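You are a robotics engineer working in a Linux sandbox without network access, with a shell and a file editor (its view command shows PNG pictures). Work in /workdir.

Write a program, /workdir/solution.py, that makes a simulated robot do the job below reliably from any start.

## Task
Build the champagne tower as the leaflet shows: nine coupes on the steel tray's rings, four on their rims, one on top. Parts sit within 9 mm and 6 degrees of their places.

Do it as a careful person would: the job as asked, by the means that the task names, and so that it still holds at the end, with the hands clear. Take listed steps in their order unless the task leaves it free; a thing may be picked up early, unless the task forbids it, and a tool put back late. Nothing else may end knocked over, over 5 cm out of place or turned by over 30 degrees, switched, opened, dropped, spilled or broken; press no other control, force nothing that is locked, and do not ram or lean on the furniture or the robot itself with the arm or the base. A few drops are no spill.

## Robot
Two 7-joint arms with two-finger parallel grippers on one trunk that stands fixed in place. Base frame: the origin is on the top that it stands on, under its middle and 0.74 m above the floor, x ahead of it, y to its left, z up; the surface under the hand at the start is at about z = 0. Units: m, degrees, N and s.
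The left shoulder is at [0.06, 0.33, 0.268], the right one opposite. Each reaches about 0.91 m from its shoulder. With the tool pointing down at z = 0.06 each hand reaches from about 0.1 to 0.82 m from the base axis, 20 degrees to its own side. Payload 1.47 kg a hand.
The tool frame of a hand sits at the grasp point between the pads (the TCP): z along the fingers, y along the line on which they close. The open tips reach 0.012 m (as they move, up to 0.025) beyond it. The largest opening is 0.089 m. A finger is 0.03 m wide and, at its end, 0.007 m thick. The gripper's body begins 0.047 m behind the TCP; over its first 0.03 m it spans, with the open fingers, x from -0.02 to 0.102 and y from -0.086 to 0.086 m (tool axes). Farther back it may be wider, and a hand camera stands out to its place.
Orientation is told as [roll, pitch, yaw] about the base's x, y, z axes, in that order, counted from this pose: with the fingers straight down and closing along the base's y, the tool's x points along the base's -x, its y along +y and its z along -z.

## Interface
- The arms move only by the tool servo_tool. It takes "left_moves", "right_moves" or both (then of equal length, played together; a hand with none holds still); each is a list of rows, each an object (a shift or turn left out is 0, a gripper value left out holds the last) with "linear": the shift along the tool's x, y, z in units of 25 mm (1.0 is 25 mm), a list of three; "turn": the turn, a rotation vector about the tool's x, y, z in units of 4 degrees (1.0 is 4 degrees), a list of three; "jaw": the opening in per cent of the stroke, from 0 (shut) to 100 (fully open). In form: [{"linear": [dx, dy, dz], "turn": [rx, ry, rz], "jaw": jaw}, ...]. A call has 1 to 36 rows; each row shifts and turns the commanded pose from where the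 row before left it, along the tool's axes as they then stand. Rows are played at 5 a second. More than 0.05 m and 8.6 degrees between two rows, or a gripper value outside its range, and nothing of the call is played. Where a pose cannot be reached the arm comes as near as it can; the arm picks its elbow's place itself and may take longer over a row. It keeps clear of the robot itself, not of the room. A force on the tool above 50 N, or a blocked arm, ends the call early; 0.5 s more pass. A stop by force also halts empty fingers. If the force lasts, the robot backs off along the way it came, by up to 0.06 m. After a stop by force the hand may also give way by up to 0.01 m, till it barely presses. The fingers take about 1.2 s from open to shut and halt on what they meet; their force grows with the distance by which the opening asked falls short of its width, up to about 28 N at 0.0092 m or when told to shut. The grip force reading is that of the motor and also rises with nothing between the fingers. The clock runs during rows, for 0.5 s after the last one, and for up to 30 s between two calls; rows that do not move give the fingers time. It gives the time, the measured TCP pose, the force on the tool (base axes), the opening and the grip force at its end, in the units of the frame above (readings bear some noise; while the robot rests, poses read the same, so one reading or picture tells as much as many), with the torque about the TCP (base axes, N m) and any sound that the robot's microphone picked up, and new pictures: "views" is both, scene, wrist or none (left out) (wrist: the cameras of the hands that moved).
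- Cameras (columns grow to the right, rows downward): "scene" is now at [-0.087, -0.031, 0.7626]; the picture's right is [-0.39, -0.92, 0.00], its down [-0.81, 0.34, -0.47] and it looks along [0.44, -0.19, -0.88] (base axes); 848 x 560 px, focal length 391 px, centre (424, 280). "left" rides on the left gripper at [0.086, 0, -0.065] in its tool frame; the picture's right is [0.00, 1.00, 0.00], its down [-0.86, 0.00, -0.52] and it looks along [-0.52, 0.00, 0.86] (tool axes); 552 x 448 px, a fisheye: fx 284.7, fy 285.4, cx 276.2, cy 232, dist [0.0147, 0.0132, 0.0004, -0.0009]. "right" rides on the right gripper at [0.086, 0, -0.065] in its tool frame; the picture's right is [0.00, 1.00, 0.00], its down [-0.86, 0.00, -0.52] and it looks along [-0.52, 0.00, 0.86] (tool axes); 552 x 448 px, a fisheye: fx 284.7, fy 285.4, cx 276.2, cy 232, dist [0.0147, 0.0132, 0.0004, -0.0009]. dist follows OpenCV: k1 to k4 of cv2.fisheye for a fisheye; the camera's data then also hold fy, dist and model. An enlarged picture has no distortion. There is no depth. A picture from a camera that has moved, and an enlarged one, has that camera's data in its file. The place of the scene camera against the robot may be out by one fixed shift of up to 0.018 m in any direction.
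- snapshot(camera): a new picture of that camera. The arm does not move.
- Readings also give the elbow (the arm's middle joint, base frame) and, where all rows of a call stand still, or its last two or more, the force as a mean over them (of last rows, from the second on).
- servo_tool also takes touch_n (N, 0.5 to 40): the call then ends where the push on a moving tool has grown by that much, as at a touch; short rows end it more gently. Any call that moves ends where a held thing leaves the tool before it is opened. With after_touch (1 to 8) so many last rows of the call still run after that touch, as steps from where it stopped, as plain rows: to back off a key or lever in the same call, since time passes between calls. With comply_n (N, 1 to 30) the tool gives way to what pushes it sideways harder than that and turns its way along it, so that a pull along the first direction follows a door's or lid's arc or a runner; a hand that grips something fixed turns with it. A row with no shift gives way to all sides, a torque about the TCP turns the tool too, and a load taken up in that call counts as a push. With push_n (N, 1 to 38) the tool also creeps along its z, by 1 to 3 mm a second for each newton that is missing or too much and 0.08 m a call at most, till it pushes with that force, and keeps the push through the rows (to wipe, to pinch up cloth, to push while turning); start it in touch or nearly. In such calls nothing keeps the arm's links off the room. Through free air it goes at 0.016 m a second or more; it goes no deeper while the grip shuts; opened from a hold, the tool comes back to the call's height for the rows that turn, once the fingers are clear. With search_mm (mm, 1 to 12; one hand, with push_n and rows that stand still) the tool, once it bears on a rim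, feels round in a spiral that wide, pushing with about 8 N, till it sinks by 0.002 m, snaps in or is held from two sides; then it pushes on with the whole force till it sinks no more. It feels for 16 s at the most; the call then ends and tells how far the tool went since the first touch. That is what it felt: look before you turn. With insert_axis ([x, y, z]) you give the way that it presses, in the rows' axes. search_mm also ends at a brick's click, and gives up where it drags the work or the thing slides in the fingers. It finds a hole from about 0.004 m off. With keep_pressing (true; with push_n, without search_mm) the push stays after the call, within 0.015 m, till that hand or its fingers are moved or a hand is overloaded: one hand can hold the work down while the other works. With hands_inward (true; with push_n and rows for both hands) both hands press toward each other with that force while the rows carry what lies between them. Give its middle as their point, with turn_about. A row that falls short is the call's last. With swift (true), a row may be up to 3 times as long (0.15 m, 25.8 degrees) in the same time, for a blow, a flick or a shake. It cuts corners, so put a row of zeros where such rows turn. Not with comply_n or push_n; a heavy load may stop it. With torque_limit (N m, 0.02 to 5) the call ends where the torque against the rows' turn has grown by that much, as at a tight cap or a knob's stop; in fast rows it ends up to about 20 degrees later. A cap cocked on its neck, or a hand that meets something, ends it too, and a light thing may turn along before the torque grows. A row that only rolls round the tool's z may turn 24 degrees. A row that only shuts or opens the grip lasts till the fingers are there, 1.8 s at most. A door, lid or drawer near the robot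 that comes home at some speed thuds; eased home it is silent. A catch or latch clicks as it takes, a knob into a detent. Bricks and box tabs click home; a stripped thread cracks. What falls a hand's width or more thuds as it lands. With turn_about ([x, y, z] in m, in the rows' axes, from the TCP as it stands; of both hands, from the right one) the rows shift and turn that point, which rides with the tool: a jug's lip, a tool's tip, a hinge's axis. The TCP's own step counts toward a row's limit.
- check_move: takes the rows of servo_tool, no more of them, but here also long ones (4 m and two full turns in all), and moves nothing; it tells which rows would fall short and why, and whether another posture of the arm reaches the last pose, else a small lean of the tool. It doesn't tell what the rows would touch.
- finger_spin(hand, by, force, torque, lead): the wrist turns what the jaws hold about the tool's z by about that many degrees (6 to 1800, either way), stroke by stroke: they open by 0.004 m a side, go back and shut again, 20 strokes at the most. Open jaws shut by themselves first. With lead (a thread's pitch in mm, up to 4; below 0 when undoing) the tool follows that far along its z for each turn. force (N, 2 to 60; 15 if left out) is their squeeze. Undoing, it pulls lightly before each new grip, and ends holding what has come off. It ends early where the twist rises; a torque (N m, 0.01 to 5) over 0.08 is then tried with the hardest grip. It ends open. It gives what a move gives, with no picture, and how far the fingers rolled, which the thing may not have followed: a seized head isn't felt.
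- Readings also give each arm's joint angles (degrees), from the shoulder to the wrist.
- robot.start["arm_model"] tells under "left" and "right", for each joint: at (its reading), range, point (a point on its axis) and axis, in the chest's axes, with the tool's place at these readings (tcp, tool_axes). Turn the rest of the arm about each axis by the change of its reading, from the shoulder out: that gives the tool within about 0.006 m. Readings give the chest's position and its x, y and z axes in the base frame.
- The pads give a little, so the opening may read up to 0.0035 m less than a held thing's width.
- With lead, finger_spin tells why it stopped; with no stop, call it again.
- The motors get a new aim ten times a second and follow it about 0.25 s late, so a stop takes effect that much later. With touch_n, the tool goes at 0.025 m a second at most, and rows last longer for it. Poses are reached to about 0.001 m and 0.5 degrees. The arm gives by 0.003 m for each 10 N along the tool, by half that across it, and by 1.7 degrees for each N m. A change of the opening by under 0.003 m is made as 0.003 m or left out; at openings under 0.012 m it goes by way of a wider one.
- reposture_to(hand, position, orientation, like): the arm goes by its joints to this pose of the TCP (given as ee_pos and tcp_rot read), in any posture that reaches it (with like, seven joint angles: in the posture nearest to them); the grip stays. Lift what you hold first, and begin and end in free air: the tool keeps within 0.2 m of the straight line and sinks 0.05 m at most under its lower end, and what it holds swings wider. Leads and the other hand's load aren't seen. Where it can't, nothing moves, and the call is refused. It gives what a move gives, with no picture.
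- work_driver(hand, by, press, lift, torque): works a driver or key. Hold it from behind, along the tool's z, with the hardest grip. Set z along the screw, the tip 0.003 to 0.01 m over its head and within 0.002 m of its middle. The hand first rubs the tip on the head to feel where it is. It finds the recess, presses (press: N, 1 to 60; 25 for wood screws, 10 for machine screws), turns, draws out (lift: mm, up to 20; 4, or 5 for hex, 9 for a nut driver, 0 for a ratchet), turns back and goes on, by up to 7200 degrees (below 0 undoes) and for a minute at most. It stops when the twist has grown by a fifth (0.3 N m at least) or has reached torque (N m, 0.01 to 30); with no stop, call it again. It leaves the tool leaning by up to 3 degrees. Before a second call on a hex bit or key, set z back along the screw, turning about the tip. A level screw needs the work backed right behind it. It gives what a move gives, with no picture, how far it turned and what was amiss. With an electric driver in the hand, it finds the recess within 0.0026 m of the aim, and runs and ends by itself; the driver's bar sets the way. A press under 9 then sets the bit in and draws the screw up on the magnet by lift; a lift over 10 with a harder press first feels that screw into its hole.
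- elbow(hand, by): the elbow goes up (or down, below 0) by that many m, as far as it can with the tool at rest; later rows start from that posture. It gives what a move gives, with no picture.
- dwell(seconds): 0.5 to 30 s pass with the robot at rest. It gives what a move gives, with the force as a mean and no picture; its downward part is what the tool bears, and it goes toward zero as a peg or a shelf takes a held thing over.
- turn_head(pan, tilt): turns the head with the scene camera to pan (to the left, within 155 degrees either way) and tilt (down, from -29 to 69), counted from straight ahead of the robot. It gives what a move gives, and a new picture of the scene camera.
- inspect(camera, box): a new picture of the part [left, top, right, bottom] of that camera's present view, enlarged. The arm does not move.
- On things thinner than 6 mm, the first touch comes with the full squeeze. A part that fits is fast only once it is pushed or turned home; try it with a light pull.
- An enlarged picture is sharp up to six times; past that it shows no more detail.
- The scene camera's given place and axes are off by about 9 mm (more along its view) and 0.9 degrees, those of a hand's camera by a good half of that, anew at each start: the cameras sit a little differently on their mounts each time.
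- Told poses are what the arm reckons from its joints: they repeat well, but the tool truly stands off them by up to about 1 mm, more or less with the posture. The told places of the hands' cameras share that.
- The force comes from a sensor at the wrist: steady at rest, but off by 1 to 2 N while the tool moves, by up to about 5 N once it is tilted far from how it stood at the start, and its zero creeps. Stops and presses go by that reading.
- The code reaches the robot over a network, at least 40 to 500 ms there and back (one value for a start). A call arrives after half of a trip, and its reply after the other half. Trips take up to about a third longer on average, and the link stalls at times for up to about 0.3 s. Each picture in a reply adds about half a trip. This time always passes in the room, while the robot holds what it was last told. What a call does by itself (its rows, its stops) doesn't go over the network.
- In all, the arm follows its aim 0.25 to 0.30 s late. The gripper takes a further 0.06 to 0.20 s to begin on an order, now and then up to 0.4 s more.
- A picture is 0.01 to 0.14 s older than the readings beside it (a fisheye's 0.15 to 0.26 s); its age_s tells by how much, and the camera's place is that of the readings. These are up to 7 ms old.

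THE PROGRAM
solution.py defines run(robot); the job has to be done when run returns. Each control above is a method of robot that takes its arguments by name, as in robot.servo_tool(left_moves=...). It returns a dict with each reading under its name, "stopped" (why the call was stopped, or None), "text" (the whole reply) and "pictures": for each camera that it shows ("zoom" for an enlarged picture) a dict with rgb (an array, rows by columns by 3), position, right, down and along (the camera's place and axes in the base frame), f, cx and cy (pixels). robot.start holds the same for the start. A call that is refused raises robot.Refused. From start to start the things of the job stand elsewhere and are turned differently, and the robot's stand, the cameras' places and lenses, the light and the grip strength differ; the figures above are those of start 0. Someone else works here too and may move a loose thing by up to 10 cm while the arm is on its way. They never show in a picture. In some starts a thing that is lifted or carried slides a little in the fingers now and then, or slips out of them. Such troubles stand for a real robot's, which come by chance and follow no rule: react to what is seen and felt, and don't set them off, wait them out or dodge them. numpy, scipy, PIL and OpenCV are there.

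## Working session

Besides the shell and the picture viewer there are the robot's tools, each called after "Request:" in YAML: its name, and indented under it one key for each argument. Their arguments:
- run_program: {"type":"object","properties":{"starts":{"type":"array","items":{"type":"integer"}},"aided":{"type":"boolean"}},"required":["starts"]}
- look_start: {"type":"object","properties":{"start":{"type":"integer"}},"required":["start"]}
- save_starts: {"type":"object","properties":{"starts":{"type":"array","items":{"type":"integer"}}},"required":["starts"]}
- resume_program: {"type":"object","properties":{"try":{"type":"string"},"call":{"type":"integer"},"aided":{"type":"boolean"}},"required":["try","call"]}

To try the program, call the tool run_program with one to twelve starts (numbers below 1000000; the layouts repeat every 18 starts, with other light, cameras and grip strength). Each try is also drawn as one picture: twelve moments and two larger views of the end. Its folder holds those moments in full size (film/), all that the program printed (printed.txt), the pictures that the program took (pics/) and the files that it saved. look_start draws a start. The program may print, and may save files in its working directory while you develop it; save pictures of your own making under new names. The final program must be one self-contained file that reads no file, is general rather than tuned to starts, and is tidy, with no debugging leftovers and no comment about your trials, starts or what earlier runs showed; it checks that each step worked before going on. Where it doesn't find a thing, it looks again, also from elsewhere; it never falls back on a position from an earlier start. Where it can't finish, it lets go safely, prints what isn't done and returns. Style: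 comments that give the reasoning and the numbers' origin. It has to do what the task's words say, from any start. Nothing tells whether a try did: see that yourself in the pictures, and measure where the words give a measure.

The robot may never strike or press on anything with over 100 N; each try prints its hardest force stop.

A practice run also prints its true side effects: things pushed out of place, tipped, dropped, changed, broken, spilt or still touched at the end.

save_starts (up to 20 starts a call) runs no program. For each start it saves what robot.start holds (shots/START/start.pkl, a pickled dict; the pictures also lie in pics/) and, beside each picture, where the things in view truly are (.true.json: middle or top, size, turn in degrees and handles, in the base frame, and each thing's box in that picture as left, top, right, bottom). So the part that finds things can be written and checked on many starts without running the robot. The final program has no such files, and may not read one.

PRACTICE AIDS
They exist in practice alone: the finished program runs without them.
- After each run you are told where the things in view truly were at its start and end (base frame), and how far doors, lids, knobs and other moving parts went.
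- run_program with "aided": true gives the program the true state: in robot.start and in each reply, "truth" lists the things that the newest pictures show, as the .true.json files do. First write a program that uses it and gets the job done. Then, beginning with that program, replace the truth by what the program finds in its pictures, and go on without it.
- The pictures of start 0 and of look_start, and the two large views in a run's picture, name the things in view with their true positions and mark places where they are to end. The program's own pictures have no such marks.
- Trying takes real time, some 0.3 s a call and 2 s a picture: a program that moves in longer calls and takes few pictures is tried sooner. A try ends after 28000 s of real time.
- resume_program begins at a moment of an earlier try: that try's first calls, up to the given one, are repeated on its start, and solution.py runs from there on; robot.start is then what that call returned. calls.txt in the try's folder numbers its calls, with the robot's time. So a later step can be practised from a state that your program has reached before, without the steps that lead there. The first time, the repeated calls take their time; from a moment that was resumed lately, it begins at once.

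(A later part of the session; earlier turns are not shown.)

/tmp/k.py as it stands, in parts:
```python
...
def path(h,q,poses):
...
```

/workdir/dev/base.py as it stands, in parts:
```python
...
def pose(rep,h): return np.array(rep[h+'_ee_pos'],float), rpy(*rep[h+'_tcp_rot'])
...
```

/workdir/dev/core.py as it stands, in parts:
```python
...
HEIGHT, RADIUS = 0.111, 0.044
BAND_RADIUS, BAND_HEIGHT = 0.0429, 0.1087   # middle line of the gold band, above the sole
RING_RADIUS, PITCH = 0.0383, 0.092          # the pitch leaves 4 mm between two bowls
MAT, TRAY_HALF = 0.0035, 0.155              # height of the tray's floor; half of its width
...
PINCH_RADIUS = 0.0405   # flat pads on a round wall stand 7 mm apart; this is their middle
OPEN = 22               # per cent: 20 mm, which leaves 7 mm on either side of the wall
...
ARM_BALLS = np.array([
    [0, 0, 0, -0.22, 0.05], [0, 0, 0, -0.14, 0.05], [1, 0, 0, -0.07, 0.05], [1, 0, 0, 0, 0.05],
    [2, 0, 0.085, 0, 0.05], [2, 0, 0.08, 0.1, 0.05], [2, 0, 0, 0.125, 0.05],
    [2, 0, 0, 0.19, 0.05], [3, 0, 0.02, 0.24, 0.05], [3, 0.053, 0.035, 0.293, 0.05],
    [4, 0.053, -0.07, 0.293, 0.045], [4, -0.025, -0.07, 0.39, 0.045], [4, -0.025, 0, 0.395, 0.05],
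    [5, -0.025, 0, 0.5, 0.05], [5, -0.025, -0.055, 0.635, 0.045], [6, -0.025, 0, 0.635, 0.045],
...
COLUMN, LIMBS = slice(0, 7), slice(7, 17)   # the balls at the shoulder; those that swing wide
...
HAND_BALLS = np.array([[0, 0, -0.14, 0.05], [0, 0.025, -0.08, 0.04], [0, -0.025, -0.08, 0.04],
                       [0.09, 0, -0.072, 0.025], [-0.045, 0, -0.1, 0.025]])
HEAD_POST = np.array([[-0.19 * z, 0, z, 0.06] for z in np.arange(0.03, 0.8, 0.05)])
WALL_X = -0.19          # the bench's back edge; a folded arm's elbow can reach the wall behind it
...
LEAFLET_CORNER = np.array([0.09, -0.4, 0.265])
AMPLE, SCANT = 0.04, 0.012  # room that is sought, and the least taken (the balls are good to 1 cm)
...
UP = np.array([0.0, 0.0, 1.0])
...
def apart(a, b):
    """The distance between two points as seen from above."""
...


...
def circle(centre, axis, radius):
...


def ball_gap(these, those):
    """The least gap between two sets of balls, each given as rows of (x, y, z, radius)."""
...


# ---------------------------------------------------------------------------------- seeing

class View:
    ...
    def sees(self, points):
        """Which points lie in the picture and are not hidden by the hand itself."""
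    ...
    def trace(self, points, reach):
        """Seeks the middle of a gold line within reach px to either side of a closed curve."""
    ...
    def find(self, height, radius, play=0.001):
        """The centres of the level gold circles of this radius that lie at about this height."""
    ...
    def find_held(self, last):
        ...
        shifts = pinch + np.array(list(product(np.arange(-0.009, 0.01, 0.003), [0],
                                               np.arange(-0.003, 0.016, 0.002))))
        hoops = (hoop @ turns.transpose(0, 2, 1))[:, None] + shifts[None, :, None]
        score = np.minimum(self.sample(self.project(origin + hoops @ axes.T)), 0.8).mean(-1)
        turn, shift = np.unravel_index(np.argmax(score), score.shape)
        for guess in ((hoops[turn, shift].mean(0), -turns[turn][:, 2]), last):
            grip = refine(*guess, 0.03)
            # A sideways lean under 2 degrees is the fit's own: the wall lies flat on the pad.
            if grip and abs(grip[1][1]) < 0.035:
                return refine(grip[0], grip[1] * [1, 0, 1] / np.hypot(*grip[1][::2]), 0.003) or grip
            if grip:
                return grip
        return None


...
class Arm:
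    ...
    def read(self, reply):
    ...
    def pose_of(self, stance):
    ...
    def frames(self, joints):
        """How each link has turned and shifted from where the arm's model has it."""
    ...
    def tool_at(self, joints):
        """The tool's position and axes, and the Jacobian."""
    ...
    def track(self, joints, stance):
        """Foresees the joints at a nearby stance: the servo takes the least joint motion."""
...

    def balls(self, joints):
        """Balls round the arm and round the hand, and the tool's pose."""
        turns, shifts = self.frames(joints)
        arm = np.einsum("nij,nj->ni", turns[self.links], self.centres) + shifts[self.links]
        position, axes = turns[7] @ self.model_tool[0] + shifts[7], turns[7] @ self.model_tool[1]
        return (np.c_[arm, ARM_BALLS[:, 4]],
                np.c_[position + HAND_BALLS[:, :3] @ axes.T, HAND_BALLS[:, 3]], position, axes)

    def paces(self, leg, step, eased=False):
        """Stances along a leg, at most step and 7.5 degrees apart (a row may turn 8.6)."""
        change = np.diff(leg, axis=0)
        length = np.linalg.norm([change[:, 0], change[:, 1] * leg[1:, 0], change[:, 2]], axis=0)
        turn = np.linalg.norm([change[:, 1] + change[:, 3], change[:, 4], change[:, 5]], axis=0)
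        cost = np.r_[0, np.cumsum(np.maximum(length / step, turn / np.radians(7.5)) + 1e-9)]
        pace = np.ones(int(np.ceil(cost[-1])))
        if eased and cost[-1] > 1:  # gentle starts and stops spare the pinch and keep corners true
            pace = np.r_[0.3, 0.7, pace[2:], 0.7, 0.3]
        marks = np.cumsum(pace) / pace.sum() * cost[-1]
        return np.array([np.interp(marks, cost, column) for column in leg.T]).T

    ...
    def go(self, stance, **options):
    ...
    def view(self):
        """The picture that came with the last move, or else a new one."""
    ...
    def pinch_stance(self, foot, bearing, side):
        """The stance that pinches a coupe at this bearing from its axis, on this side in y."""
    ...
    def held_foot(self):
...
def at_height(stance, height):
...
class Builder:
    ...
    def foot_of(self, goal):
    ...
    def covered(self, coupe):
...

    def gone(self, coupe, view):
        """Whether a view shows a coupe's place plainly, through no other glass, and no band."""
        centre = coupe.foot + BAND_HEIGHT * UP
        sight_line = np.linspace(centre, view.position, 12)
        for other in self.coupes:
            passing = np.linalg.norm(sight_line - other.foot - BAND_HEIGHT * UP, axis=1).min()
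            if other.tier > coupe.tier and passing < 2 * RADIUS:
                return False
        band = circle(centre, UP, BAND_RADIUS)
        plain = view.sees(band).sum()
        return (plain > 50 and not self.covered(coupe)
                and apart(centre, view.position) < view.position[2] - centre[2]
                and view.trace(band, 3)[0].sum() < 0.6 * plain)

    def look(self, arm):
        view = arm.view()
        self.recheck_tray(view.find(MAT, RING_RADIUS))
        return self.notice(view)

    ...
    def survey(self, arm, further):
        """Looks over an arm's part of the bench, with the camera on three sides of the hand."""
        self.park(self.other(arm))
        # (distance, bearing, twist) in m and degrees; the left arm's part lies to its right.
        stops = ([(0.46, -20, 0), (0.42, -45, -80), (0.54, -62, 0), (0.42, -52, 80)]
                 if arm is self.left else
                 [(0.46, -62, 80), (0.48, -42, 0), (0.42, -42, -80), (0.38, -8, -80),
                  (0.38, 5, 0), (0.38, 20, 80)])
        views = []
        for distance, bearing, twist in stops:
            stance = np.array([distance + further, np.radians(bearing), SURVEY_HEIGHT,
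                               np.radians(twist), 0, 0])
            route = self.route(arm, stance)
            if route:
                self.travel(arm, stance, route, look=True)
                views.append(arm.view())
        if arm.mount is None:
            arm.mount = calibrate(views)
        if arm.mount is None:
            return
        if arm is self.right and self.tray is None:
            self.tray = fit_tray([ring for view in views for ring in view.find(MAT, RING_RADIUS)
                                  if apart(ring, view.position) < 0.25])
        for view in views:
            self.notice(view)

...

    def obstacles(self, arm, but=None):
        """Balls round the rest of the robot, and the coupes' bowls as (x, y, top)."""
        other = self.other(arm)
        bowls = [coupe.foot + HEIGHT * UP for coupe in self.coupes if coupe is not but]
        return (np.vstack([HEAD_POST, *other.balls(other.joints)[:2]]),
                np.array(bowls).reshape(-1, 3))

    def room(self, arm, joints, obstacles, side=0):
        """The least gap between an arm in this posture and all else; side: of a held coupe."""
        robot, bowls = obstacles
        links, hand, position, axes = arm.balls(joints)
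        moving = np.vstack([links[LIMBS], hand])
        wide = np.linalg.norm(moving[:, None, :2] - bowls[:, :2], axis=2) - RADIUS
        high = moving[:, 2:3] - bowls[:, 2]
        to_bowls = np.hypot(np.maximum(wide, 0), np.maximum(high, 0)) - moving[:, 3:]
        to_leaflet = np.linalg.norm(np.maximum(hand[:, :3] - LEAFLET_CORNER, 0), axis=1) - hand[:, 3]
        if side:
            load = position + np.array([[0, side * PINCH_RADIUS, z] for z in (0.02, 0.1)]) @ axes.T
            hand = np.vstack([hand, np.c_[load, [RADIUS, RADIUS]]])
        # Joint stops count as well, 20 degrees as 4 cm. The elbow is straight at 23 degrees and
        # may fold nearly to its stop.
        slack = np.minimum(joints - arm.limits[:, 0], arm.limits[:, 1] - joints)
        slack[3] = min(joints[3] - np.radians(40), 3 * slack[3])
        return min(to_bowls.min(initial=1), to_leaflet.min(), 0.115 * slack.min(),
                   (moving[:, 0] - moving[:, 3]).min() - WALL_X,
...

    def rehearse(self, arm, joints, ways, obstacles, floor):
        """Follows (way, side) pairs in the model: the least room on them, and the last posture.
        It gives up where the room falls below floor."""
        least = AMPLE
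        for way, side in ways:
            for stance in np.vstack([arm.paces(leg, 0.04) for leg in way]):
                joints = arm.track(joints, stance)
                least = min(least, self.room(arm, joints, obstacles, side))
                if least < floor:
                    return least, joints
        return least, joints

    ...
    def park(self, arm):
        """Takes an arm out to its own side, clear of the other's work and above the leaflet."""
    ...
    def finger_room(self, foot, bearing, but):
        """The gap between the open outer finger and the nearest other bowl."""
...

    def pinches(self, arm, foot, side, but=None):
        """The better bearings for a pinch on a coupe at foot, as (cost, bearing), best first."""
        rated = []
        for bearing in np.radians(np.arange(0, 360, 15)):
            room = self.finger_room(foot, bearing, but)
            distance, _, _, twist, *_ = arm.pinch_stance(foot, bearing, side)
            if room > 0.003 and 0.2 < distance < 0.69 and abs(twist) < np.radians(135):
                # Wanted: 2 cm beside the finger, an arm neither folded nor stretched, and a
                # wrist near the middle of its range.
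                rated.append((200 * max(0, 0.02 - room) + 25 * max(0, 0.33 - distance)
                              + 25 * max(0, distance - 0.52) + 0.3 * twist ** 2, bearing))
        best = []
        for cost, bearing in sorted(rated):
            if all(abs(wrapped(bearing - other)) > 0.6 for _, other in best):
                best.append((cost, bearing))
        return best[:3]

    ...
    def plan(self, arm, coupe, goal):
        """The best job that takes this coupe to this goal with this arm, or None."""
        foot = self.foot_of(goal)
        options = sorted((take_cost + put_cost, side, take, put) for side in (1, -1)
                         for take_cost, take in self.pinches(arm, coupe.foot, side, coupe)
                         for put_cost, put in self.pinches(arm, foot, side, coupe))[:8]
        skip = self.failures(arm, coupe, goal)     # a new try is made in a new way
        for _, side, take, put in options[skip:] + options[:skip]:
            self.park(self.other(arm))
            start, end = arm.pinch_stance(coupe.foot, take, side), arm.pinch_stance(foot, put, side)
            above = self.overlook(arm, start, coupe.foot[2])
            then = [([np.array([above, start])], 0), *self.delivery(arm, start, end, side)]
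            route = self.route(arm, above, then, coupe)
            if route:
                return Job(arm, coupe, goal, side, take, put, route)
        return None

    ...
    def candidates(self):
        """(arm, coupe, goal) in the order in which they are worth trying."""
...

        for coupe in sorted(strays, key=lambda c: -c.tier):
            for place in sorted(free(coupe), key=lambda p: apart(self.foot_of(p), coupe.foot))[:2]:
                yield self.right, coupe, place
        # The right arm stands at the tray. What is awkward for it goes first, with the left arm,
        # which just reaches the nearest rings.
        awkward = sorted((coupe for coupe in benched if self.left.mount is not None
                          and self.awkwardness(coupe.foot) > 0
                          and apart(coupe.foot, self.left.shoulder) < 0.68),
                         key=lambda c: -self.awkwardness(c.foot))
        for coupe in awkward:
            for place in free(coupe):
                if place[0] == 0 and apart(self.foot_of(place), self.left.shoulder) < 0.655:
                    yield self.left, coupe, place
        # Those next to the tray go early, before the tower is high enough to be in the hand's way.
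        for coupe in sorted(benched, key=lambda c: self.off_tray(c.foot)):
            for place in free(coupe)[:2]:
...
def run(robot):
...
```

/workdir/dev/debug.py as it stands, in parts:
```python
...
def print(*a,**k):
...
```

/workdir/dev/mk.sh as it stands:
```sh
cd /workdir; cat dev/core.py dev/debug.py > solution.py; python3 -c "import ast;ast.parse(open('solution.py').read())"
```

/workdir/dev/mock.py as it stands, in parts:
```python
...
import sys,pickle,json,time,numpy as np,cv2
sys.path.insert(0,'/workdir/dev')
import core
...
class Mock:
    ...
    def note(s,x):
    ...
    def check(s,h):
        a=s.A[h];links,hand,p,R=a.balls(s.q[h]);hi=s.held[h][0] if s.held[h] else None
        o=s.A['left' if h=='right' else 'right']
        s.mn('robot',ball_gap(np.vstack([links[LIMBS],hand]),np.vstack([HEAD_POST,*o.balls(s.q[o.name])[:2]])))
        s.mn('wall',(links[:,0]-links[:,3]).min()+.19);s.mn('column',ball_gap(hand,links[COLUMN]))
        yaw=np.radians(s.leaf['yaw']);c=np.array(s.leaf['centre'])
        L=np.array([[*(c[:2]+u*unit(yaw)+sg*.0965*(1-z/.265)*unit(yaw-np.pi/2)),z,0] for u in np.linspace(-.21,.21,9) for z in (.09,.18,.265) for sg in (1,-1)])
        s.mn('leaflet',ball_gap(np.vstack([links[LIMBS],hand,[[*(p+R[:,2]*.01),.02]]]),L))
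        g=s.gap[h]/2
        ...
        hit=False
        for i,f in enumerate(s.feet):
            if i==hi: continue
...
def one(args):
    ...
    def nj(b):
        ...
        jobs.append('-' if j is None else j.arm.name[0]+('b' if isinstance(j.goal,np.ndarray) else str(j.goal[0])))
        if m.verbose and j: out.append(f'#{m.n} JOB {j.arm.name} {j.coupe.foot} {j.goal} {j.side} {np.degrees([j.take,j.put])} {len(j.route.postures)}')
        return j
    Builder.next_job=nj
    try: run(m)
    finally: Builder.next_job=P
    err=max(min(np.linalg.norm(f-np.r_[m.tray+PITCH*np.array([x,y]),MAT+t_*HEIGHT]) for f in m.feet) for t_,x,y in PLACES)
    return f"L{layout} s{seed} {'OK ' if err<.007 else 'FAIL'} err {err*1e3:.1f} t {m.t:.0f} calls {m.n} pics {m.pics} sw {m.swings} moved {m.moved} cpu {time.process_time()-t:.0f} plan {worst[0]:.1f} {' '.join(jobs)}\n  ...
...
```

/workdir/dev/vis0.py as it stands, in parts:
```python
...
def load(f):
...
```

```bash
cd /workdir && python3 - <<'E'
s=open('dev/core.py').read()
def rep(a,b):
    global s
    assert s.count(a)==1,(s.count(a),a)
    s=s.replace(a,b)
rep('''                joints = arm.track(joints, stance)
                least = min(least, self.room(arm, joints, obstacles, side))
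''','''                before, joints = joints, arm.track(joints, stance)
                # Near a singular posture the joints whirl and the model can't foresee them: a
                # step of 14 degrees counts as ample room, one of 30 as scant.
                calm = 0.1 * (0.65 - abs(joints - before).max())
                least = min(least, calm, self.room(arm, joints, obstacles, side))
''')
a=s.index("    def gone(self, coupe, view):");b=s.index("    def look(self, arm):")
s=s[:a]+'''    def gone(self, coupe, view):
        """Whether a view shows a coupe's place plainly, with nothing before it, and no band."""
        centre = coupe.foot + BAND_HEIGHT * UP
        screens = np.vstack([HEAD_POST,
                             *(arm.balls(arm.joints)[0][COLUMN] for arm in (self.left, self.right)),
                             *(np.r_[other.foot + BAND_HEIGHT * UP, RADIUS]
                               for other in self.coupes if other.tier > coupe.tier)])
        sight_line = np.linspace(np.r_[centre, RADIUS], np.r_[view.position, 0], 12)
        band = circle(centre, UP, BAND_RADIUS)
        plain = view.sees(band).sum()
        return (plain > 50 and not self.covered(coupe) and ball_gap(sight_line, screens) > 0
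                and apart(centre, view.position) < view.position[2] - centre[2]
                and view.trace(band, 3)[0].sum() < 0.6 * plain)

'''+s[b:]
open('dev/core.py','w').write(s)
E
cat > /tmp/e.py <<'E'
import sys;sys.path.insert(0,'/workdir/dev')
from mock import *
m=Mock(14,0);b=Builder(m)
for arm in (b.right,b.left): arm.go(at_height(arm.stance,.36),jaw=OPEN)
C=core.calibrate
def cal(views):
    for v in views:
        print([ (c.round(3)) for c in v.find(BAND_HEIGHT,BAND_RADIUS,.02) if apart(c,v.position)<.3],len([c for c in v.find(MAT,RING_RADIUS,.02) if apart(c,v.position)<.3]))
    return C(views)
core.calibrate=cal
b.survey(b.left,0);b.survey(b.right,0)
print(m.mount,[((x.mount-m.mount[x.name])*1e3).round(1) for x in (b.left,b.right)],b.tray)
E
export OMP_NUM_THREADS=1 OPENBLAS_NUM_THREADS=1; python3 /tmp/e.py | cut -c1-250;  python3 dev/mock.py "[7,13,16,14,6,1]" "[0]"
```

```text
[array([0.336, 0.049, 0.111]), array([0.337, 0.2  , 0.11 ]), array([0.454, 0.049, 0.111]), array([ 0.46 , -0.063,  0.111])] 0
[array([0.206, 0.055, 0.111]), array([0.334, 0.05 , 0.11 ]), array([ 0.335, -0.068,  0.11 ]), array([0.336, 0.201, 0.111]), array([0.453, 0.05 , 0.11 ]), array([ 0.459, -0.062,  0.11 ])] 3
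[array([ 0.11 , -0.095,  0.111]), array([ 0.335, -0.068,  0.11 ]), array([0.334, 0.05 , 0.11 ]), array([0.453, 0.05 , 0.11 ]), array([ 0.459, -0.062,  0.11 ])] 7
[array([0.207, 0.056, 0.11 ]), array([ 0.336, -0.068,  0.111]), array([0.335, 0.05 , 0.11 ]), array([0.337, 0.201, 0.11 ]), array([0.453, 0.05 , 0.11 ]), array([ 0.46 , -0.062,  0.111])] 3
[array([ 0.201, -0.529,  0.103]), array([ 0.219, -0.646,  0.104]), array([ 0.229, -0.782,  0.104]), array([ 0.337, -0.646,  0.105]), array([ 0.337, -0.528,  0.105])] 0
[array([ 0.221, -0.65 ,  0.104]), array([ 0.231, -0.786,  0.105]), array([ 0.339, -0.65 ,  0.104]), array([ 0.339, -0.532,  0.104]), array([ 0.464, -0.582,  0.104]), array([ 0.472, -0.708,  0.105])] 0
[array([ 0.201, -0.538,  0.105]), array([ 0.218, -0.655,  0.106]), array([ 0.336, -0.536,  0.104]), array([ 0.336, -0.654,  0.105]), array([ 0.461, -0.586,  0.104]), array([ 0.468, -0.712,  0.104])] 2
[array([ 0.203, -0.537,  0.106]), array([ 0.338, -0.535,  0.106])] 8
[array([ 0.337, -0.064,  0.103]), array([ 0.461, -0.058,  0.104]), array([ 0.463, -0.579,  0.105])] 9
[array([ 0.105, -0.092,  0.104]), array([ 0.331, -0.065,  0.105]), array([ 0.455, -0.059,  0.106])] 8
{'left': array([ 0.0004, -0.0004,  0.0019,  0.0005, -0.0027,  0.0018]), 'right': array([ 0.0039,  0.0028, -0.0021, -0.0063, -0.0031,  0.0002])} [array([-0.2,  0. , -0.3, -0.1,  0.4,  0.1]), array([-0.2,  0. , -0.3, -0.1,  0.4,  0.2])] (np.complex128(
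L7 s0 OK  err 0.5 t 595 calls 180 pics 93 sw 13 moved 0 cpu 54 plan 0.4 l0 l0 r0 r0 r0 r0 r0 r0 r0 r1 r1 r1 r1 r2
   robot:22 wall:30 column:92 leaflet:34 hand-bowl:49 tip-rim:6 -grasp:-0 bowl-bowl:4 foot-bowl:13
L13 s0 OK  err 0.5 t 608 calls 177 pics 93 sw 7 moved 0 cpu 68 plan 8.6 l0 l0 r0 l0 r0 r0 r0 r0 r0 r1 r1 r1 r1 r2
   robot:22 wall:25 column:94 leaflet:34 hand-bowl:49 tip-rim:6 -grasp:-0 bowl-bowl:4 foot-bowl:13
L16 s0 OK  err 0.4 t 615 calls 184 pics 92 sw 10 moved 0 cpu 65 plan 12.8 l0 r0 l0 r0 r0 r0 r0 r0 r0 r1 r1 r1 r1 r2
   robot:20 wall:29 column:96 leaflet:25 hand-bowl:49 tip-rim:6 -grasp:-0 bowl-bowl:4 foot-bowl:13
L14 s0 OK  err 4.3 t 601 calls 177 pics 94 sw 10 moved 0 cpu 55 plan 3.0 l0 r0 r0 r0 r0 r0 r0 r0 r0 r1 r1 r1 r1 r2
   robot:14 wall:13 column:108 leaflet:32 hand-bowl:49 tip-rim:3 -grasp:-0 bowl-bowl:3 foot-bowl:12
L6 s0 OK  err 0.8 t 662 calls 193 pics 104 sw 9 moved 0 cpu 61 plan 2.5 l0 r0 r0 r0 r0 r0 r0 r0 r0 r1 r1 r1 r1 - r2
   robot:33 wall:30 column:96 leaflet:35 hand-bowl:49 tip-rim:6 -grasp:-0 bowl-bowl:3 foot-bowl:12
L1 s0 OK  err 0.5 t 609 calls 179 pics 94 sw 8 moved 0 cpu 61 plan 7.8 l0 l0 r0 l0 r0 r0 r0 r0 r0 r1 r1 r1 r1 r2
   robot:29 wall:19 column:94 leaflet:27 hand-bowl:49 tip-rim:6 -grasp:-0 bowl-bowl:4 foot-bowl:13
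```

```bash
cd /workdir && python3 - <<'E'
s=open('dev/mock.py').read()
s=s.replace("""    Builder.next_job=nj
    try: run(m)
    finally: Builder.next_job=P
""","""    RC,G,IG=Builder.record,Builder.gone,Builder.inspect_grip
    def rc(b,foot,tier,view):
        c=RC(b,foot,tier,view);e=min(np.linalg.norm(foot-f) for f in m.feet)
        if e>.003 and c.foot is foot: m.note(f'bad sighting {foot} err {e:.4f} doubt {c.doubt:.2f} cam {view.position}')
        return c
    def g(b,c,view):
        r=G(b,c,view)
        if r and min(np.linalg.norm(c.foot-f) for f in m.feet)<.003: m.note(f'wrongly gone {c.foot} cam {view.position}');cv2.imwrite('/tmp/gone.png',view.lens['rgb'][:,:,::-1])
        return r
    def ig(b,arm):
        r=IG(b,arm)
        if m.held[arm.name]:
            e=arm.held_foot()-m.feet[m.held[arm.name][0]]
            if np.linalg.norm(e)>.003: m.note(f'bad grip {e} {arm.grip}');cv2.imwrite('/tmp/grip.png',r.lens['rgb'][:,:,::-1])
        return r
    Builder.next_job,Builder.record,Builder.gone,Builder.inspect_grip=nj,rc,g,ig
    try: run(m)
    finally: Builder.next_job,Builder.record,Builder.gone,Builder.inspect_grip=P,RC,G,IG
""")
open('dev/mock.py','w').write(s)
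E
export OMP_NUM_THREADS=1 OPENBLAS_NUM_THREADS=1; python3 dev/mock.py "[14,6]" "[0]"
```

```text
L14 s0 OK  err 4.3 t 601 calls 177 pics 94 sw 10 moved 0 cpu 62 plan 3.3 l0 r0 r0 r0 r0 r0 r0 r0 r0 r1 r1 r1 r1 r2
   robot:14 wall:13 column:108 leaflet:32 hand-bowl:49 tip-rim:3 -grasp:-0 bowl-bowl:3 foot-bowl:12
   #87 bad grip [-0.0016 -0.0041 -0.0012] (array([-0.0006,  0.041 ,  0.0126]), array([-0.0021, -0.0358, -0.9994]))
L6 s0 OK  err 0.8 t 662 calls 193 pics 104 sw 9 moved 0 cpu 69 plan 2.7 l0 r0 r0 r0 r0 r0 r0 r0 r0 r1 r1 r1 r1 - r2
   robot:33 wall:30 column:96 leaflet:35 hand-bowl:49 tip-rim:6 -grasp:-0 bowl-bowl:3 foot-bowl:12
```

```bash
cd /workdir && sed -i 's/# A sideways lean under 2 degrees is the fit.s own: the wall lies flat on the pad./# A sideways lean of up to 3 degrees is the fit'"'"'s own: the wall lies flat on the pad./; s/if grip and abs(grip\[1\]\[1\]) < 0.035:/if grip and abs(grip[1][1]) < 0.06:/' dev/core.py && cat > /tmp/d.py <<'E'
import sys;sys.path.insert(0,'/workdir/dev')
from mock import *
def f(l):
    m=Mock(l,0);b=Builder(m);cnt=np.zeros(14,int);N=b.notice
    def n(v):
        r=N(v)
        for c in r: cnt[np.argmin([apart(f,c.foot) for f in m.feet])]+=1
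        return r
    b.notice=n
    for arm in (b.right,b.left): arm.go(at_height(arm.stance,.36),jaw=OPEN)
    b.survey(b.left,0);b.survey(b.right,0)
    return l,[(m.feet[i][:2],int(cnt[i])) for i in range(14) if cnt[i]<2]
import multiprocessing as mp
with mp.Pool(2) as p:
    for r in p.imap(f,range(18)): print(*r)
E
export OMP_NUM_THREADS=1 OPENBLAS_NUM_THREADS=1; python3 /tmp/d.py
```

```text
0 []
1 []
2 []
3 []
4 []
5 []
6 []
7 [(array([0.434, 0.231]), 1)]
8 []
9 [(array([0.427, 0.226]), 1)]
10 [(array([0.466, 0.217]), 1)]
11 []
12 []
13 []
14 []
15 []
16 []
17 []
```

```bash
cd /workdir && cat > /tmp/f.py <<'E'
import sys;sys.path.insert(0,'/workdir/dev')
from mock import *
m=Mock(6,0);P=Builder.next_job
def nj(b):
    j=P(b)
    if j is None:
        pickle.dump((b,m),open('/tmp/b.pkl','wb'));raise SystemExit
    return j
Builder.next_job=nj
import os
if not os.path.exists('/tmp/b.pkl'): run(m)
b,m=pickle.load(open('/tmp/b.pkl','rb'))
a=b.right;print(a.stance,np.degrees(a.joints),[(x.name,c.foot,g) for x,c,g in b.candidates()])
RH=Builder.rehearse
def rh(s,arm,j,ways,ob,fl):
    r=RH(s,arm,j,ways,ob,fl);print(len(ways),np.degrees(j).round(),round(r[0],4),round(fl,4),np.degrees(r[1]).round(),arm.tool_at(r[1])[0]);return r
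Builder.rehearse=rh
b.plan(*next(b.candidates()))
E
rm -f /tmp/b.pkl; export OMP_NUM_THREADS=1 OPENBLAS_NUM_THREADS=1; python3 /tmp/f.py; python3 /tmp/f.py | head -30
```

```text
[ 0.3307  0.3546  0.3745 -1.7454 -0.     -0.    ] [-16.9 -32.   25.9 118.6  13.4  90.7  85.4] [('right', array([0.1204, 0.1946, 0.    ]), (2, 0.0, 0.0)), ('left', array([0.1204, 0.1946, 0.    ]), array([0.22, 0.18, 0.  ])), ('left', array([0.1204, 0.1946, 0.    ]), array([0.22, 0.16, 0.  ])), ('left', array([0.1204, 0.1946, 0.    ]), array([0.22, 0.14, 0.  ]))]
4 [-17. -32.  26. 119.  13.  91.  85.] 0.011 0.012 [ 29.  11.  61. 104. -10.  71.  -5.] [0.1047 0.1752 0.2646]
1 [-17. -32.  26. 119.  13.  91.  85.] 0.04 0.006 [-21.  -6.  38.  98.   4.  87.  97.] [ 0.482  -0.1738  0.3745]
4 [-21.  -6.  38.  98.   4.  87.  97.] 0.0116 0.012 [ 22.  18.  72. 102. -18.  73.   0.] [0.1051 0.1799 0.2646]
4 [-10.  -6.  28.  98.   3.  87.  98.] 0.0116 0.012 [ 28.  14.  63. 102. -13.  72.  -3.] [0.1051 0.1799 0.2646]
4 [ 0. -5. 19. 98.  2. 87. 99.] 0.0116 0.012 [ 36.  11.  53. 103.  -9.  71.  -6.] [0.1051 0.1799 0.2646]
4 [11. -5.  9. 98.  1. 87. 99.] 0.0116 0.012 [ 45.   9.  43. 103.  -7.  71.  -8.] [0.1051 0.1799 0.2646]
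4 [ 21.  -5.  -1.  98.  -0.  87. 100.] 0.0116 0.012 [ 55.   8.  32. 103.  -5.  71.  -9.] [0.1051 0.1799 0.2646]
4 [ 32.  -5. -11.  98.  -1.  87. 101.] 0.0116 0.012 [ 64.   7.  22. 103.  -3.  71. -11.] [0.1051 0.1799 0.2646]
4 [ 42.  -5. -20.  98.  -2.  87. 102.] 0.0116 0.012 [ 74.   7.  11. 103.  -1.  70. -12.] [0.1051 0.1799 0.2646]
4 [ 52.  -6. -30.  98.  -3.  87. 102.] 0.0116 0.012 [ 84.   7.   1. 103.  -0.  70. -13.] [0.1051 0.1799 0.2646]
4 [ 63.  -6. -40.  98.  -4.  87. 103.] 0.0116 0.012 [ 94.   7. -10. 103.   1.  70. -14.] [0.1051 0.1799 0.2646]
4 [ 74.  -8. -49.  98.  -6.  87. 105.] 0.0116 0.012 [104.   7. -21. 103.   3.  71. -15.] [0.1051 0.1799 0.2646]
4 [ 84. -10. -58.  98.  -8.  87. 107.] 0.0116 0.012 [115.   8. -32. 103.   5.  71. -16.] [0.1051 0.1799 0.2646]
4 [ 94. -14. -65.  98. -12.  88. 110.] 0.0116 0.012 [129.  10. -48. 103.   8.  71. -18.] [0.1051 0.1799 0.2646]
4 [103. -19. -69.  98. -18.  89. 115.] 0.0095 0.012 [170. -27. -88. 101. -28.  81.  41.] [0.2602 0.1215 0.2966]
4 [110. -26. -70.  97. -25.  92. 121.] 0.0055 0.012 [172. -38. -83. 100. -38.  87.  48.] [0.2602 0.1215 0.2966]
4 [116. -34. -70.  96. -32.  96. 126.] 0.0077 0.012 [171. -46. -78.  99. -45.  92.  57.] [0.28   0.1093 0.3012]
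4 [122. -42. -67.  95. -39. 101. 132.] 0.009 0.012 [171. -52. -74.  98. -50.  98.  66.] [0.2991 0.0962 0.3058]
4 [127. -50. -64.  94. -46. 106. 137.] 0.0094 0.012 [170. -59. -70.  97. -55. 103.  74.] [0.3175 0.0823 0.3104]
4 [-21.  -6.  38.  98.   4.  87.  97.] 0.0116 0.012 [ 22.  18.  72. 102. -18.  73.   0.] [0.1051 0.1799 0.2646]
4 [-31.  -7.  47.  98.   5.  87.  95.] 0.0116 0.012 [ 18.  22.  78. 102. -23.  74.   4.] [0.1051 0.1799 0.2646]
4 [-42.  -9.  56.  98.   8.  87.  94.] 0.0116 0.012 [ 17.  26.  81. 101. -26.  76.   6.] [0.1051 0.1799 0.2646]
4 [-52. -13.  64.  98.  11.  88.  90.] 0.0116 0.012 [ 16.  28.  83. 101. -29.  77.   8.] [0.1051 0.1799 0.2646]
4 [-61. -18.  69.  98.  17.  89.  86.] 0.0116 0.012 [-41. -13. 120. 102.  11.  71. -21.] [0.1051 0.1799 0.2646]
4 [-68. -25.  70.  97.  24.  92.  81.] 0.0116 0.012 [-37. -14. 115. 102.  14.  72. -23.] [0.1051 0.1799 0.2646]
4 [-75. -33.  70.  96.  31.  95.  75.] 0.0116 0.012 [-31. -19. 107. 102.  19.  73. -27.] [0.1051 0.1799 0.2646]
4 [-80. -41.  68.  96.  38. 100.  69.] 0.0051 0.012 [-26. -29.  97. 101.  29.  77. -34.] [0.1051 0.1799 0.2646]
4 [-85. -49.  65.  95.  45. 105.  64.] 0.0054 0.012 [-42. -45.  80.  99.  44.  91. -12.] [0.2602 0.1215 0.2966]
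4 [-90. -57.  61.  94.  52. 112.  59.] 0.0118 0.012 [-66. -57.  67.  96.  53. 105.  19.] [0.3972 0.002  0.3333]Traceback (most recent call last):
  File "/tmp/f.py", line 18, in <module>
    b.plan(*next(b.candidates()))
    ~~~~~~^^^^^^^^^^^^^^^^^^^^^^^
  File "/workdir/dev/core.py", line 828, in plan
    route = self.route(arm, above, then, coupe)
  File "/workdir/dev/core.py", line 757, in route
    room = self.rehearse(arm, posture, onward, obstacles, wanted)[0]
           ~~~~~~~~~~~~~^^^^^^^^^^^^^^^^^^^^^^^^^^^^^^^^^^^^^^^^^
  File "/tmp/f.py", line 16, in rh
    r=RH(s,arm,j,ways,ob,fl);print(len(ways),np.degrees(j).round(),round(r[0],4),round(fl,4),np.degrees(r[1]).round(),arm.tool_at(r[1])[0]);return r
                             ~~~~~^^^^^^^^^^^^^^^^^^^^^^^^^^^^^^^^^^^^^^^^^^^^^^^^^^^^^^^^^^^^^^^^^^^^^^^^^^^^^^^^^^^^^^^^^^^^^^^^^^^^^^^^^
BrokenPipeError: [Errno 32] Broken pipe
```

```bash
cd /workdir && python3 - <<'E'
s=open('dev/core.py').read()
def rep(a,b):
    global s
    assert s.count(a)==1,(s.count(a),a)
    s=s.replace(a,b)
a=s.index("    def balls(self, joints):");b=s.index("    def paces(self")
s=s[:a]+'''    def balls(self, joints):
        """Balls round the arm, and the tool's pose."""
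        turns, shifts = self.frames(joints)
        centres = np.einsum("nij,nj->ni", turns[self.links], self.centres) + shifts[self.links]
        return (np.c_[centres, ARM_BALLS[:, 4]],
                (turns[7] @ self.model_tool[0] + shifts[7], turns[7] @ self.model_tool[1]))

'''+s[b:]
rep('''# ---------------------------------------------------------------------------------- seeing
''','''def hand_balls(position, axes):
    return np.c_[position + HAND_BALLS[:, :3] @ axes.T, HAND_BALLS[:, 3]]


def clearance(balls, obstacles):
    """The least gap between these balls and the obstacles, the wall and the leaflet."""
    robot, bowls = obstacles
    wide = np.linalg.norm(balls[:, None, :2] - bowls[:, :2], axis=2) - RADIUS
    high = balls[:, 2:3] - bowls[:, 2]
    to_bowls = np.hypot(np.maximum(wide, 0), np.maximum(high, 0)).min(1, initial=1)
    to_leaflet = np.linalg.norm(np.maximum(balls[:, :3] - LEAFLET_CORNER, 0), axis=1)
    to_room = np.min([to_bowls, to_leaflet, balls[:, 0] - WALL_X], axis=0) - balls[:, 3]
    return min(to_room.min(), ball_gap(balls, robot))


# ---------------------------------------------------------------------------------- seeing
''')
a=s.index("    def obstacles(self, arm, but=None):");b=s.index("    def rehearse(self")
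s=s[:a]+'''    def obstacles(self, arm, but=None):
        """Balls round the rest of the robot, and the coupes' bowls as (x, y, top)."""
        other = self.other(arm)
        links, tool = other.balls(other.joints)
        bowls = [coupe.foot + HEIGHT * UP for coupe in self.coupes if coupe is not but]
        return np.vstack([HEAD_POST, links, hand_balls(*tool)]), np.array(bowls).reshape(-1, 3)

    def room(self, arm, joints, obstacles, side=0):
        """The least gap between an arm in this posture and all else; side: of a held coupe."""
        links, (position, axes) = arm.balls(joints)
        hand = hand_balls(position, axes)
        gaps = [clearance(np.vstack([links[LIMBS], hand]), obstacles), ball_gap(hand, links[COLUMN]),
                (links[LIMBS, 2] - links[LIMBS, 3]).min() - LEAFLET_CORNER[2]]
        if side:
            load = position + np.array([[0, side * PINCH_RADIUS, z] for z in (0.02, 0.1)]) @ axes.T
            gaps.append(ball_gap(np.c_[load, [RADIUS, RADIUS]],
                                 np.vstack([obstacles[0], links[COLUMN]])))
        # Joint stops count as well, 20 degrees as 4 cm. The elbow is straight at 23 degrees and
        # may fold nearly to its stop.
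        slack = np.minimum(joints - arm.limits[:, 0], arm.limits[:, 1] - joints)
        slack[3] = min(joints[3] - np.radians(40), 3 * slack[3])
        return min(*gaps, 0.115 * slack.min())

'''+s[b:]
a=s.index("    def pinches(self, arm");b=s.index("        best = []\n        for cost, bearing in sorted(rated)")
s=s[:a]+'''    def pinches(self, arm, foot, side, but=None):
        """The better bearings for a pinch on a coupe at foot, as (cost, bearing), best first."""
        rated, obstacles = [], self.obstacles(arm, but)
        for bearing in np.radians(np.arange(0, 360, 15)):
            stance = arm.pinch_stance(foot, bearing, side)
            distance, twist = stance[[0, 3]]
            finger = self.finger_room(foot, bearing, but)
            hand = min(clearance(hand_balls(*arm.pose_of(stance + [0, 0, up, 0, 0, 0])), obstacles)
                       for up in (0, 0.07, 0.14))
            if finger > 0.003 and hand > SCANT and 0.2 < distance < 0.69 and abs(twist) < 2.4:
                # Wanted: 2 cm beside the finger, ample room for the hand, an arm neither folded
                # nor stretched, and a wrist near the middle of its range.
                rated.append((200 * max(0, 0.02 - finger) + 200 * max(0, AMPLE - hand)
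                              + 25 * max(0, 0.33 - distance, distance - 0.52) + 0.3 * twist ** 2,
                              bearing))
'''+s[b:]
rep('''        foot = self.foot_of(goal)
        options = sorted(''','''        self.park(self.other(arm))
        foot = self.foot_of(goal)
        options = sorted(''')
rep('''options[:skip]:
            self.park(self.other(arm))
''','''options[:skip]:
''')
rep('''                          and apart(coupe.foot, self.left.shoulder) < 0.68),''','''                          and 0.16 < apart(coupe.foot, self.left.shoulder) < 0.68),''')
open('dev/core.py','w').write(s)
m=open('dev/mock.py').read()
m=m.replace("links,hand,p,R=a.balls(s.q[h])","links,(p,R)=a.balls(s.q[h]);hand=hand_balls(p,R)").replace("*o.balls(s.q[o.name])[:2]]","o.balls(s.q[o.name])[0],hand_balls(*o.balls(s.q[o.name])[1])]")
open('dev/mock.py','w').write(m)
E
export OMP_NUM_THREADS=1 OPENBLAS_NUM_THREADS=1; time python3 dev/mock.py "range(18)" "[1]" "dict(move=.03,slide=.004,drop=.01)" | cut -c1-150
```

```text
< truncated: earlier output is in /tmp/bash_jobs.1000/c33ebdc9567a/stdout >
r0 r0 r0 r0 r0 r0 r0 r1 r1 r1 r1 r1 r1 r1 r1 r1 r1 - -
   robot:26 wall:30 column:91 leaflet:38 hand-bowl:49 tip-rim:3 -grasp:-0 bowl-bowl:3 foot-bowl:12
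   #183 drop
   #67 Setback: no coupe is between the fingers
   #158 Setback: no coupe is between the fingers
   #183 Setback: left the hand
   #267 Not done: no coupe at (tier, x, y) [(2, 0.0, 0.0)]
L1 s1 OK  err 1.7 t 725 calls 212 pics 126 sw 8 moved 12 cpu 86 plan 10.4 l0 l0 r0 l0 r0 r0 r0 r0 r0 r0 r0 r0 r0 r0 r1 r1 r1 r1 r1 r1 r1 r1 r1 r1 r2
   robot:34 wall:28 column:97 leaflet:27 hand-bowl:49 tip-rim:0 -grasp:-0 bowl-bowl:2 foot-bowl:11
   #100 drop
   #104 HIT guarded
   #181 drop
   #100 Setback: left the hand
   #104 Setback: touch
   #181 Setback: left the hand
   #189 Setback: no coupe is between the fingers
L2 s1 OK  err 0.3 t 624 calls 181 pics 102 sw 7 moved 4 cpu 53 plan 0.6 l0 l0 l0 r0 r0 r0 r0 r0 r0 r0 r1 r1 r1 r1 r1 r1 r2
   robot:42 wall:17 column:102 leaflet:36 hand-bowl:49 tip-rim:5 -grasp:-0 bowl-bowl:4 foot-bowl:10
   #144 Setback: no coupe is between the fingers
L3 s1 FAIL err 128.6 t 931 calls 269 pics 152 sw 19 moved 12 cpu 78 plan 3.6 l0 l0 l0 l0 l0 r0 r0 r0 r0 r0 r0 r0 r0 r0 r0 r1 r1 r1 r1 r1 r1 r1 - - - -
   robot:31 wall:22 column:95 leaflet:25 hand-bowl:49 tip-rim:-0 -grasp:-0 bowl-bowl:3 foot-bowl:12
   #45 HIT guarded
   #185 drop
   #19 Setback: no coupe is between the fingers
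   #45 Setback: touch
   #185 Setback: left the hand
   #269 Not done: no coupe at (tier, x, y) [(2, 0.0, 0.0)]
L4 s1 OK  err 0.9 t 759 calls 231 pics 131 sw 20 moved 12 cpu 72 plan 3.6 l0 l0 r0 r0 r0 r0 r0 r0 r0 r0 r0 r0 r0 r0 r1 r1 r1 r1 r1 r1 r1 r1 r1 - r2 r2
   robot:42 wall:18 column:100 leaflet:76 hand-bowl:49 tip-rim:-0 -grasp:-0 bowl-bowl:3 foot-bowl:12
   #190 HIT guarded
   #196 drop
   #76 Setback: no coupe is between the fingers
   #190 Setback: touch
   #196 Setback: left the hand
L5 s1 OK  err 1.7 t 677 calls 205 pics 118 sw 10 moved 9 cpu 63 plan 0.5 l0 l0 l0 l0 r0 r0 r0 r0 r0 r0 r0 r0 r0 r0 r0 r1 r1 r1 r1 r1 r2 r2
   robot:30 wall:25 column:95 leaflet:31 hand-bowl:49 tip-rim:-1 -grasp:-0 bowl-bowl:2 foot-bowl:11
   #113 HIT guarded
   #19 Setback: no coupe is between the fingers
   #24 Setback: no coupe is between the fingers
   #67 Setback: no coupe is between the fingers
   #72 Setback: no coupe is between the fingers
   #113 Setback: touch
L6 s1 OK  err 0.7 t 679 calls 205 pics 115 sw 13 moved 11 cpu 61 plan 0.7 l0 r0 r0 r0 r0 r0 r0 r0 r0 r0 r0 r0 r0 r1 r1 r1 r1 r1 r1 r1 r1 r1 r2
   robot:29 wall:22 column:100 leaflet:39 hand-bowl:49 tip-rim:6 -grasp:-0 bowl-bowl:4 foot-bowl:10
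   #154 Setback: no coupe is between the fingers
L7 s1 OK  err 1.9 t 704 calls 217 pics 125 sw 12 moved 9 cpu 59 plan 0.4 l0 l0 l0 l0 l0 r0 r0 r0 r0 r0 r0 r0 r0 r0 r0 r1 r1 r1 r1 r1 r1 r1 r2 r2
   robot:28 wall:29 column:92 leaflet:34 hand-bowl:49 tip-rim:4 -grasp:-0 bowl-bowl:2 foot-bowl:11
   #19 drop
   #105 drop
   #187 drop
   #19 Setback: left the hand
   #105 Setback: left the hand
   #182 Setback: no coupe is between the fingers
   #187 Setback: left the hand
L8 s1 OK  err 3.4 t 711 calls 213 pics 123 sw 10 moved 12 cpu 63 plan 2.9 l0 r0 r0 r0 r0 r0 r0 r0 r0 r0 r0 r0 r0 r1 r1 r1 r1 r1 r1 r1 r1 r1 r2
   robot:48 wall:14 column:108 leaflet:21 hand-bowl:49 tip-rim:5 -grasp:-0 bowl-bowl:2 foot-bowl:10
   #190 drop
   #19 Setback: no coupe is between the fingers
   #127 Setback: no coupe is between the fingers
   #144 Setback: no coupe is between the fingers
   #158 Setback: no coupe is between the fingers
   #185 Setback: no coupe is between the fingers
   #190 Setback: left the hand
L9 s1 OK  err 0.5 t 678 calls 207 pics 111 sw 18 moved 10 cpu 58 plan 0.6 l0 l0 r0 r0 r0 r0 r0 r0 r0 r0 r0 r0 r0 r1 r1 r1 r1 r1 r1 r1 r2
   robot:24 wall:15 column:106 leaflet:36 hand-bowl:49 tip-rim:0 -grasp:-0 bowl-bowl:4 foot-bowl:13
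   #44 HIT guarded
   #44 Setback: touch
   #71 Setback: no coupe is between the fingers
L10 s1 OK  err 1.0 t 646 calls 195 pics 112 sw 6 moved 9 cpu 57 plan 1
Still running in the background as job /tmp/bash_jobs.1000/c33ebdc9567a (pid 2277).
```

```bash
cd /workdir && grep -E "^L|UNGUARD|short|bad|wrongly|released|Not done" /tmp/bash_jobs.1000/c33ebdc9567a/stdout | cut -c1-100
```

```text
L0 s1 FAIL err 127.9 t 931 calls 267 pics 155 sw 20 moved 12 cpu 98 plan 10.2 l0 l0 r0 l0 r0 r0 r0 r
   #267 Not done: no coupe at (tier, x, y) [(2, 0.0, 0.0)]
L1 s1 OK  err 1.7 t 725 calls 212 pics 126 sw 8 moved 12 cpu 86 plan 10.4 l0 l0 r0 l0 r0 r0 r0 r0 r0
L2 s1 OK  err 0.3 t 624 calls 181 pics 102 sw 7 moved 4 cpu 53 plan 0.6 l0 l0 l0 r0 r0 r0 r0 r0 r0 r
L3 s1 FAIL err 128.6 t 931 calls 269 pics 152 sw 19 moved 12 cpu 78 plan 3.6 l0 l0 l0 l0 l0 r0 r0 r0
   #269 Not done: no coupe at (tier, x, y) [(2, 0.0, 0.0)]
L4 s1 OK  err 0.9 t 759 calls 231 pics 131 sw 20 moved 12 cpu 72 plan 3.6 l0 l0 r0 r0 r0 r0 r0 r0 r0
L5 s1 OK  err 1.7 t 677 calls 205 pics 118 sw 10 moved 9 cpu 63 plan 0.5 l0 l0 l0 l0 r0 r0 r0 r0 r0 
L6 s1 OK  err 0.7 t 679 calls 205 pics 115 sw 13 moved 11 cpu 61 plan 0.7 l0 r0 r0 r0 r0 r0 r0 r0 r0
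L7 s1 OK  err 1.9 t 704 calls 217 pics 125 sw 12 moved 9 cpu 59 plan 0.4 l0 l0 l0 l0 l0 r0 r0 r0 r0 
L8 s1 OK  err 3.4 t 711 calls 213 pics 123 sw 10 moved 12 cpu 63 plan 2.9 l0 r0 r0 r0 r0 r0 r0 r0 r0
L9 s1 OK  err 0.5 t 678 calls 207 pics 111 sw 18 moved 10 cpu 58 plan 0.6 l0 l0 r0 r0 r0 r0 r0 r0 r0
L10 s1 OK  err 1.0 t 646 calls 195 pics 112 sw 6 moved 9 cpu 57 plan 1.0 l0 l0 l0 l0 r0 r0 r0 r0 r0 
L11 s1 OK  err 1.6 t 653 calls 192 pics 104 sw 11 moved 6 cpu 67 plan 9.6 l0 r0 l0 r0 r0 r0 r0 r0 r0
L12 s1 FAIL err 128.5 t 888 calls 257 pics 147 sw 20 moved 7 cpu 93 plan 3.0 l0 l0 r0 r0 r0 r0 r0 r0
   #257 Not done: no coupe at (tier, x, y) [(2, 0.0, 0.0)]
L13 s1 OK  err 2.0 t 647 calls 191 pics 104 sw 11 moved 8 cpu 74 plan 9.8 l0 l0 r0 l0 r0 r0 r0 r0 r0
L14 s1 OK  err 1.7 t 691 calls 210 pics 121 sw 12 moved 14 cpu 68 plan 4.0 l0 r0 r0 r0 r0 r0 r0 r0 r
L15 s1 OK  err 1.6 t 651 calls 199 pics 112 sw 10 moved 8 cpu 65 plan 3.2 l0 l0 r0 r0 r0 r0 r0 r0 r0
L16 s1 OK  err 0.4 t 738 calls 224 pics 130 sw 16 moved 19 cpu 70 plan 4.5 l0 l0 l0 r0 l0 l0 r0 r0 r
L17 s1 OK  err 2.8 t 684 calls 207 pics 115 sw 13 moved 8 cpu 69 plan 9.6 l0 l0 r0 l0 r0 r0 r0 r0 r0
```

```bash
cd /workdir && python3 - <<'E'
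m=open('dev/mock.py').read()
m=m.replace("""        if m.verbose and j:""","""        if j is None and jobs.count('-')==1:
            pickle.dump((b,m),open(f'/tmp/stuck_{layout}_{seed}.pkl','wb'));m.note(f'STUCK bench {[f[:2].round(3).tolist() for f in m.feet if f[2]==0]} known {[c.foot[:2].round(3).tolist() for c in b.coupes if c.foot[2]<.001]}')
        if m.verbose and j:""")
open('dev/mock.py','w').write(m)
E
export OMP_NUM_THREADS=1 OPENBLAS_NUM_THREADS=1; python3 dev/mock.py "[0,3,12,4]" "[1]" "dict(move=.03,slide=.004,drop=.01,verbose=True)" | grep -E "^L|STUCK" | cut -c1-150; bash dev/mk.sh
```

```text
L0 s1 FAIL err 127.9 t 931 calls 267 pics 155 sw 20 moved 12 cpu 91 plan 9.7 l0 l0 r0 l0 r0 r0 r0 r0 r0 r0 r0 r0 r0 r1 r1 r1 r1 r1 r1 r1 r1 r1 r1 - - 
   #209 STUCK bench [[0.054, -0.183]] known [[0.053, -0.183]]
L3 s1 FAIL err 128.6 t 931 calls 269 pics 152 sw 19 moved 12 cpu 80 plan 3.7 l0 l0 l0 l0 l0 r0 r0 r0 r0 r0 r0 r0 r0 r0 r0 r1 r1 r1 r1 r1 r1 r1 - - - -
   #213 STUCK bench [[0.068, -0.2]] known [[0.067, -0.2]]
L12 s1 FAIL err 128.5 t 888 calls 257 pics 147 sw 20 moved 7 cpu 88 plan 2.8 l0 l0 r0 r0 r0 r0 r0 r0 r0 r0 r0 r0 r0 r0 r1 r1 r1 r1 r1 r1 - - - - -
   #201 STUCK bench [[0.504, -0.878]] known [[0.505, -0.879]]
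L4 s1 OK  err 0.9 t 759 calls 231 pics 131 sw 20 moved 12 cpu 72 plan 3.4 l0 l0 r0 r0 r0 r0 r0 r0 r0 r0 r0 r0 r0 r0 r1 r1 r1 r1 r1 r1 r1 r1 r1 - r2 r2
   #207 STUCK bench [[0.141, 0.21]] known [[0.141, 0.21]]
```

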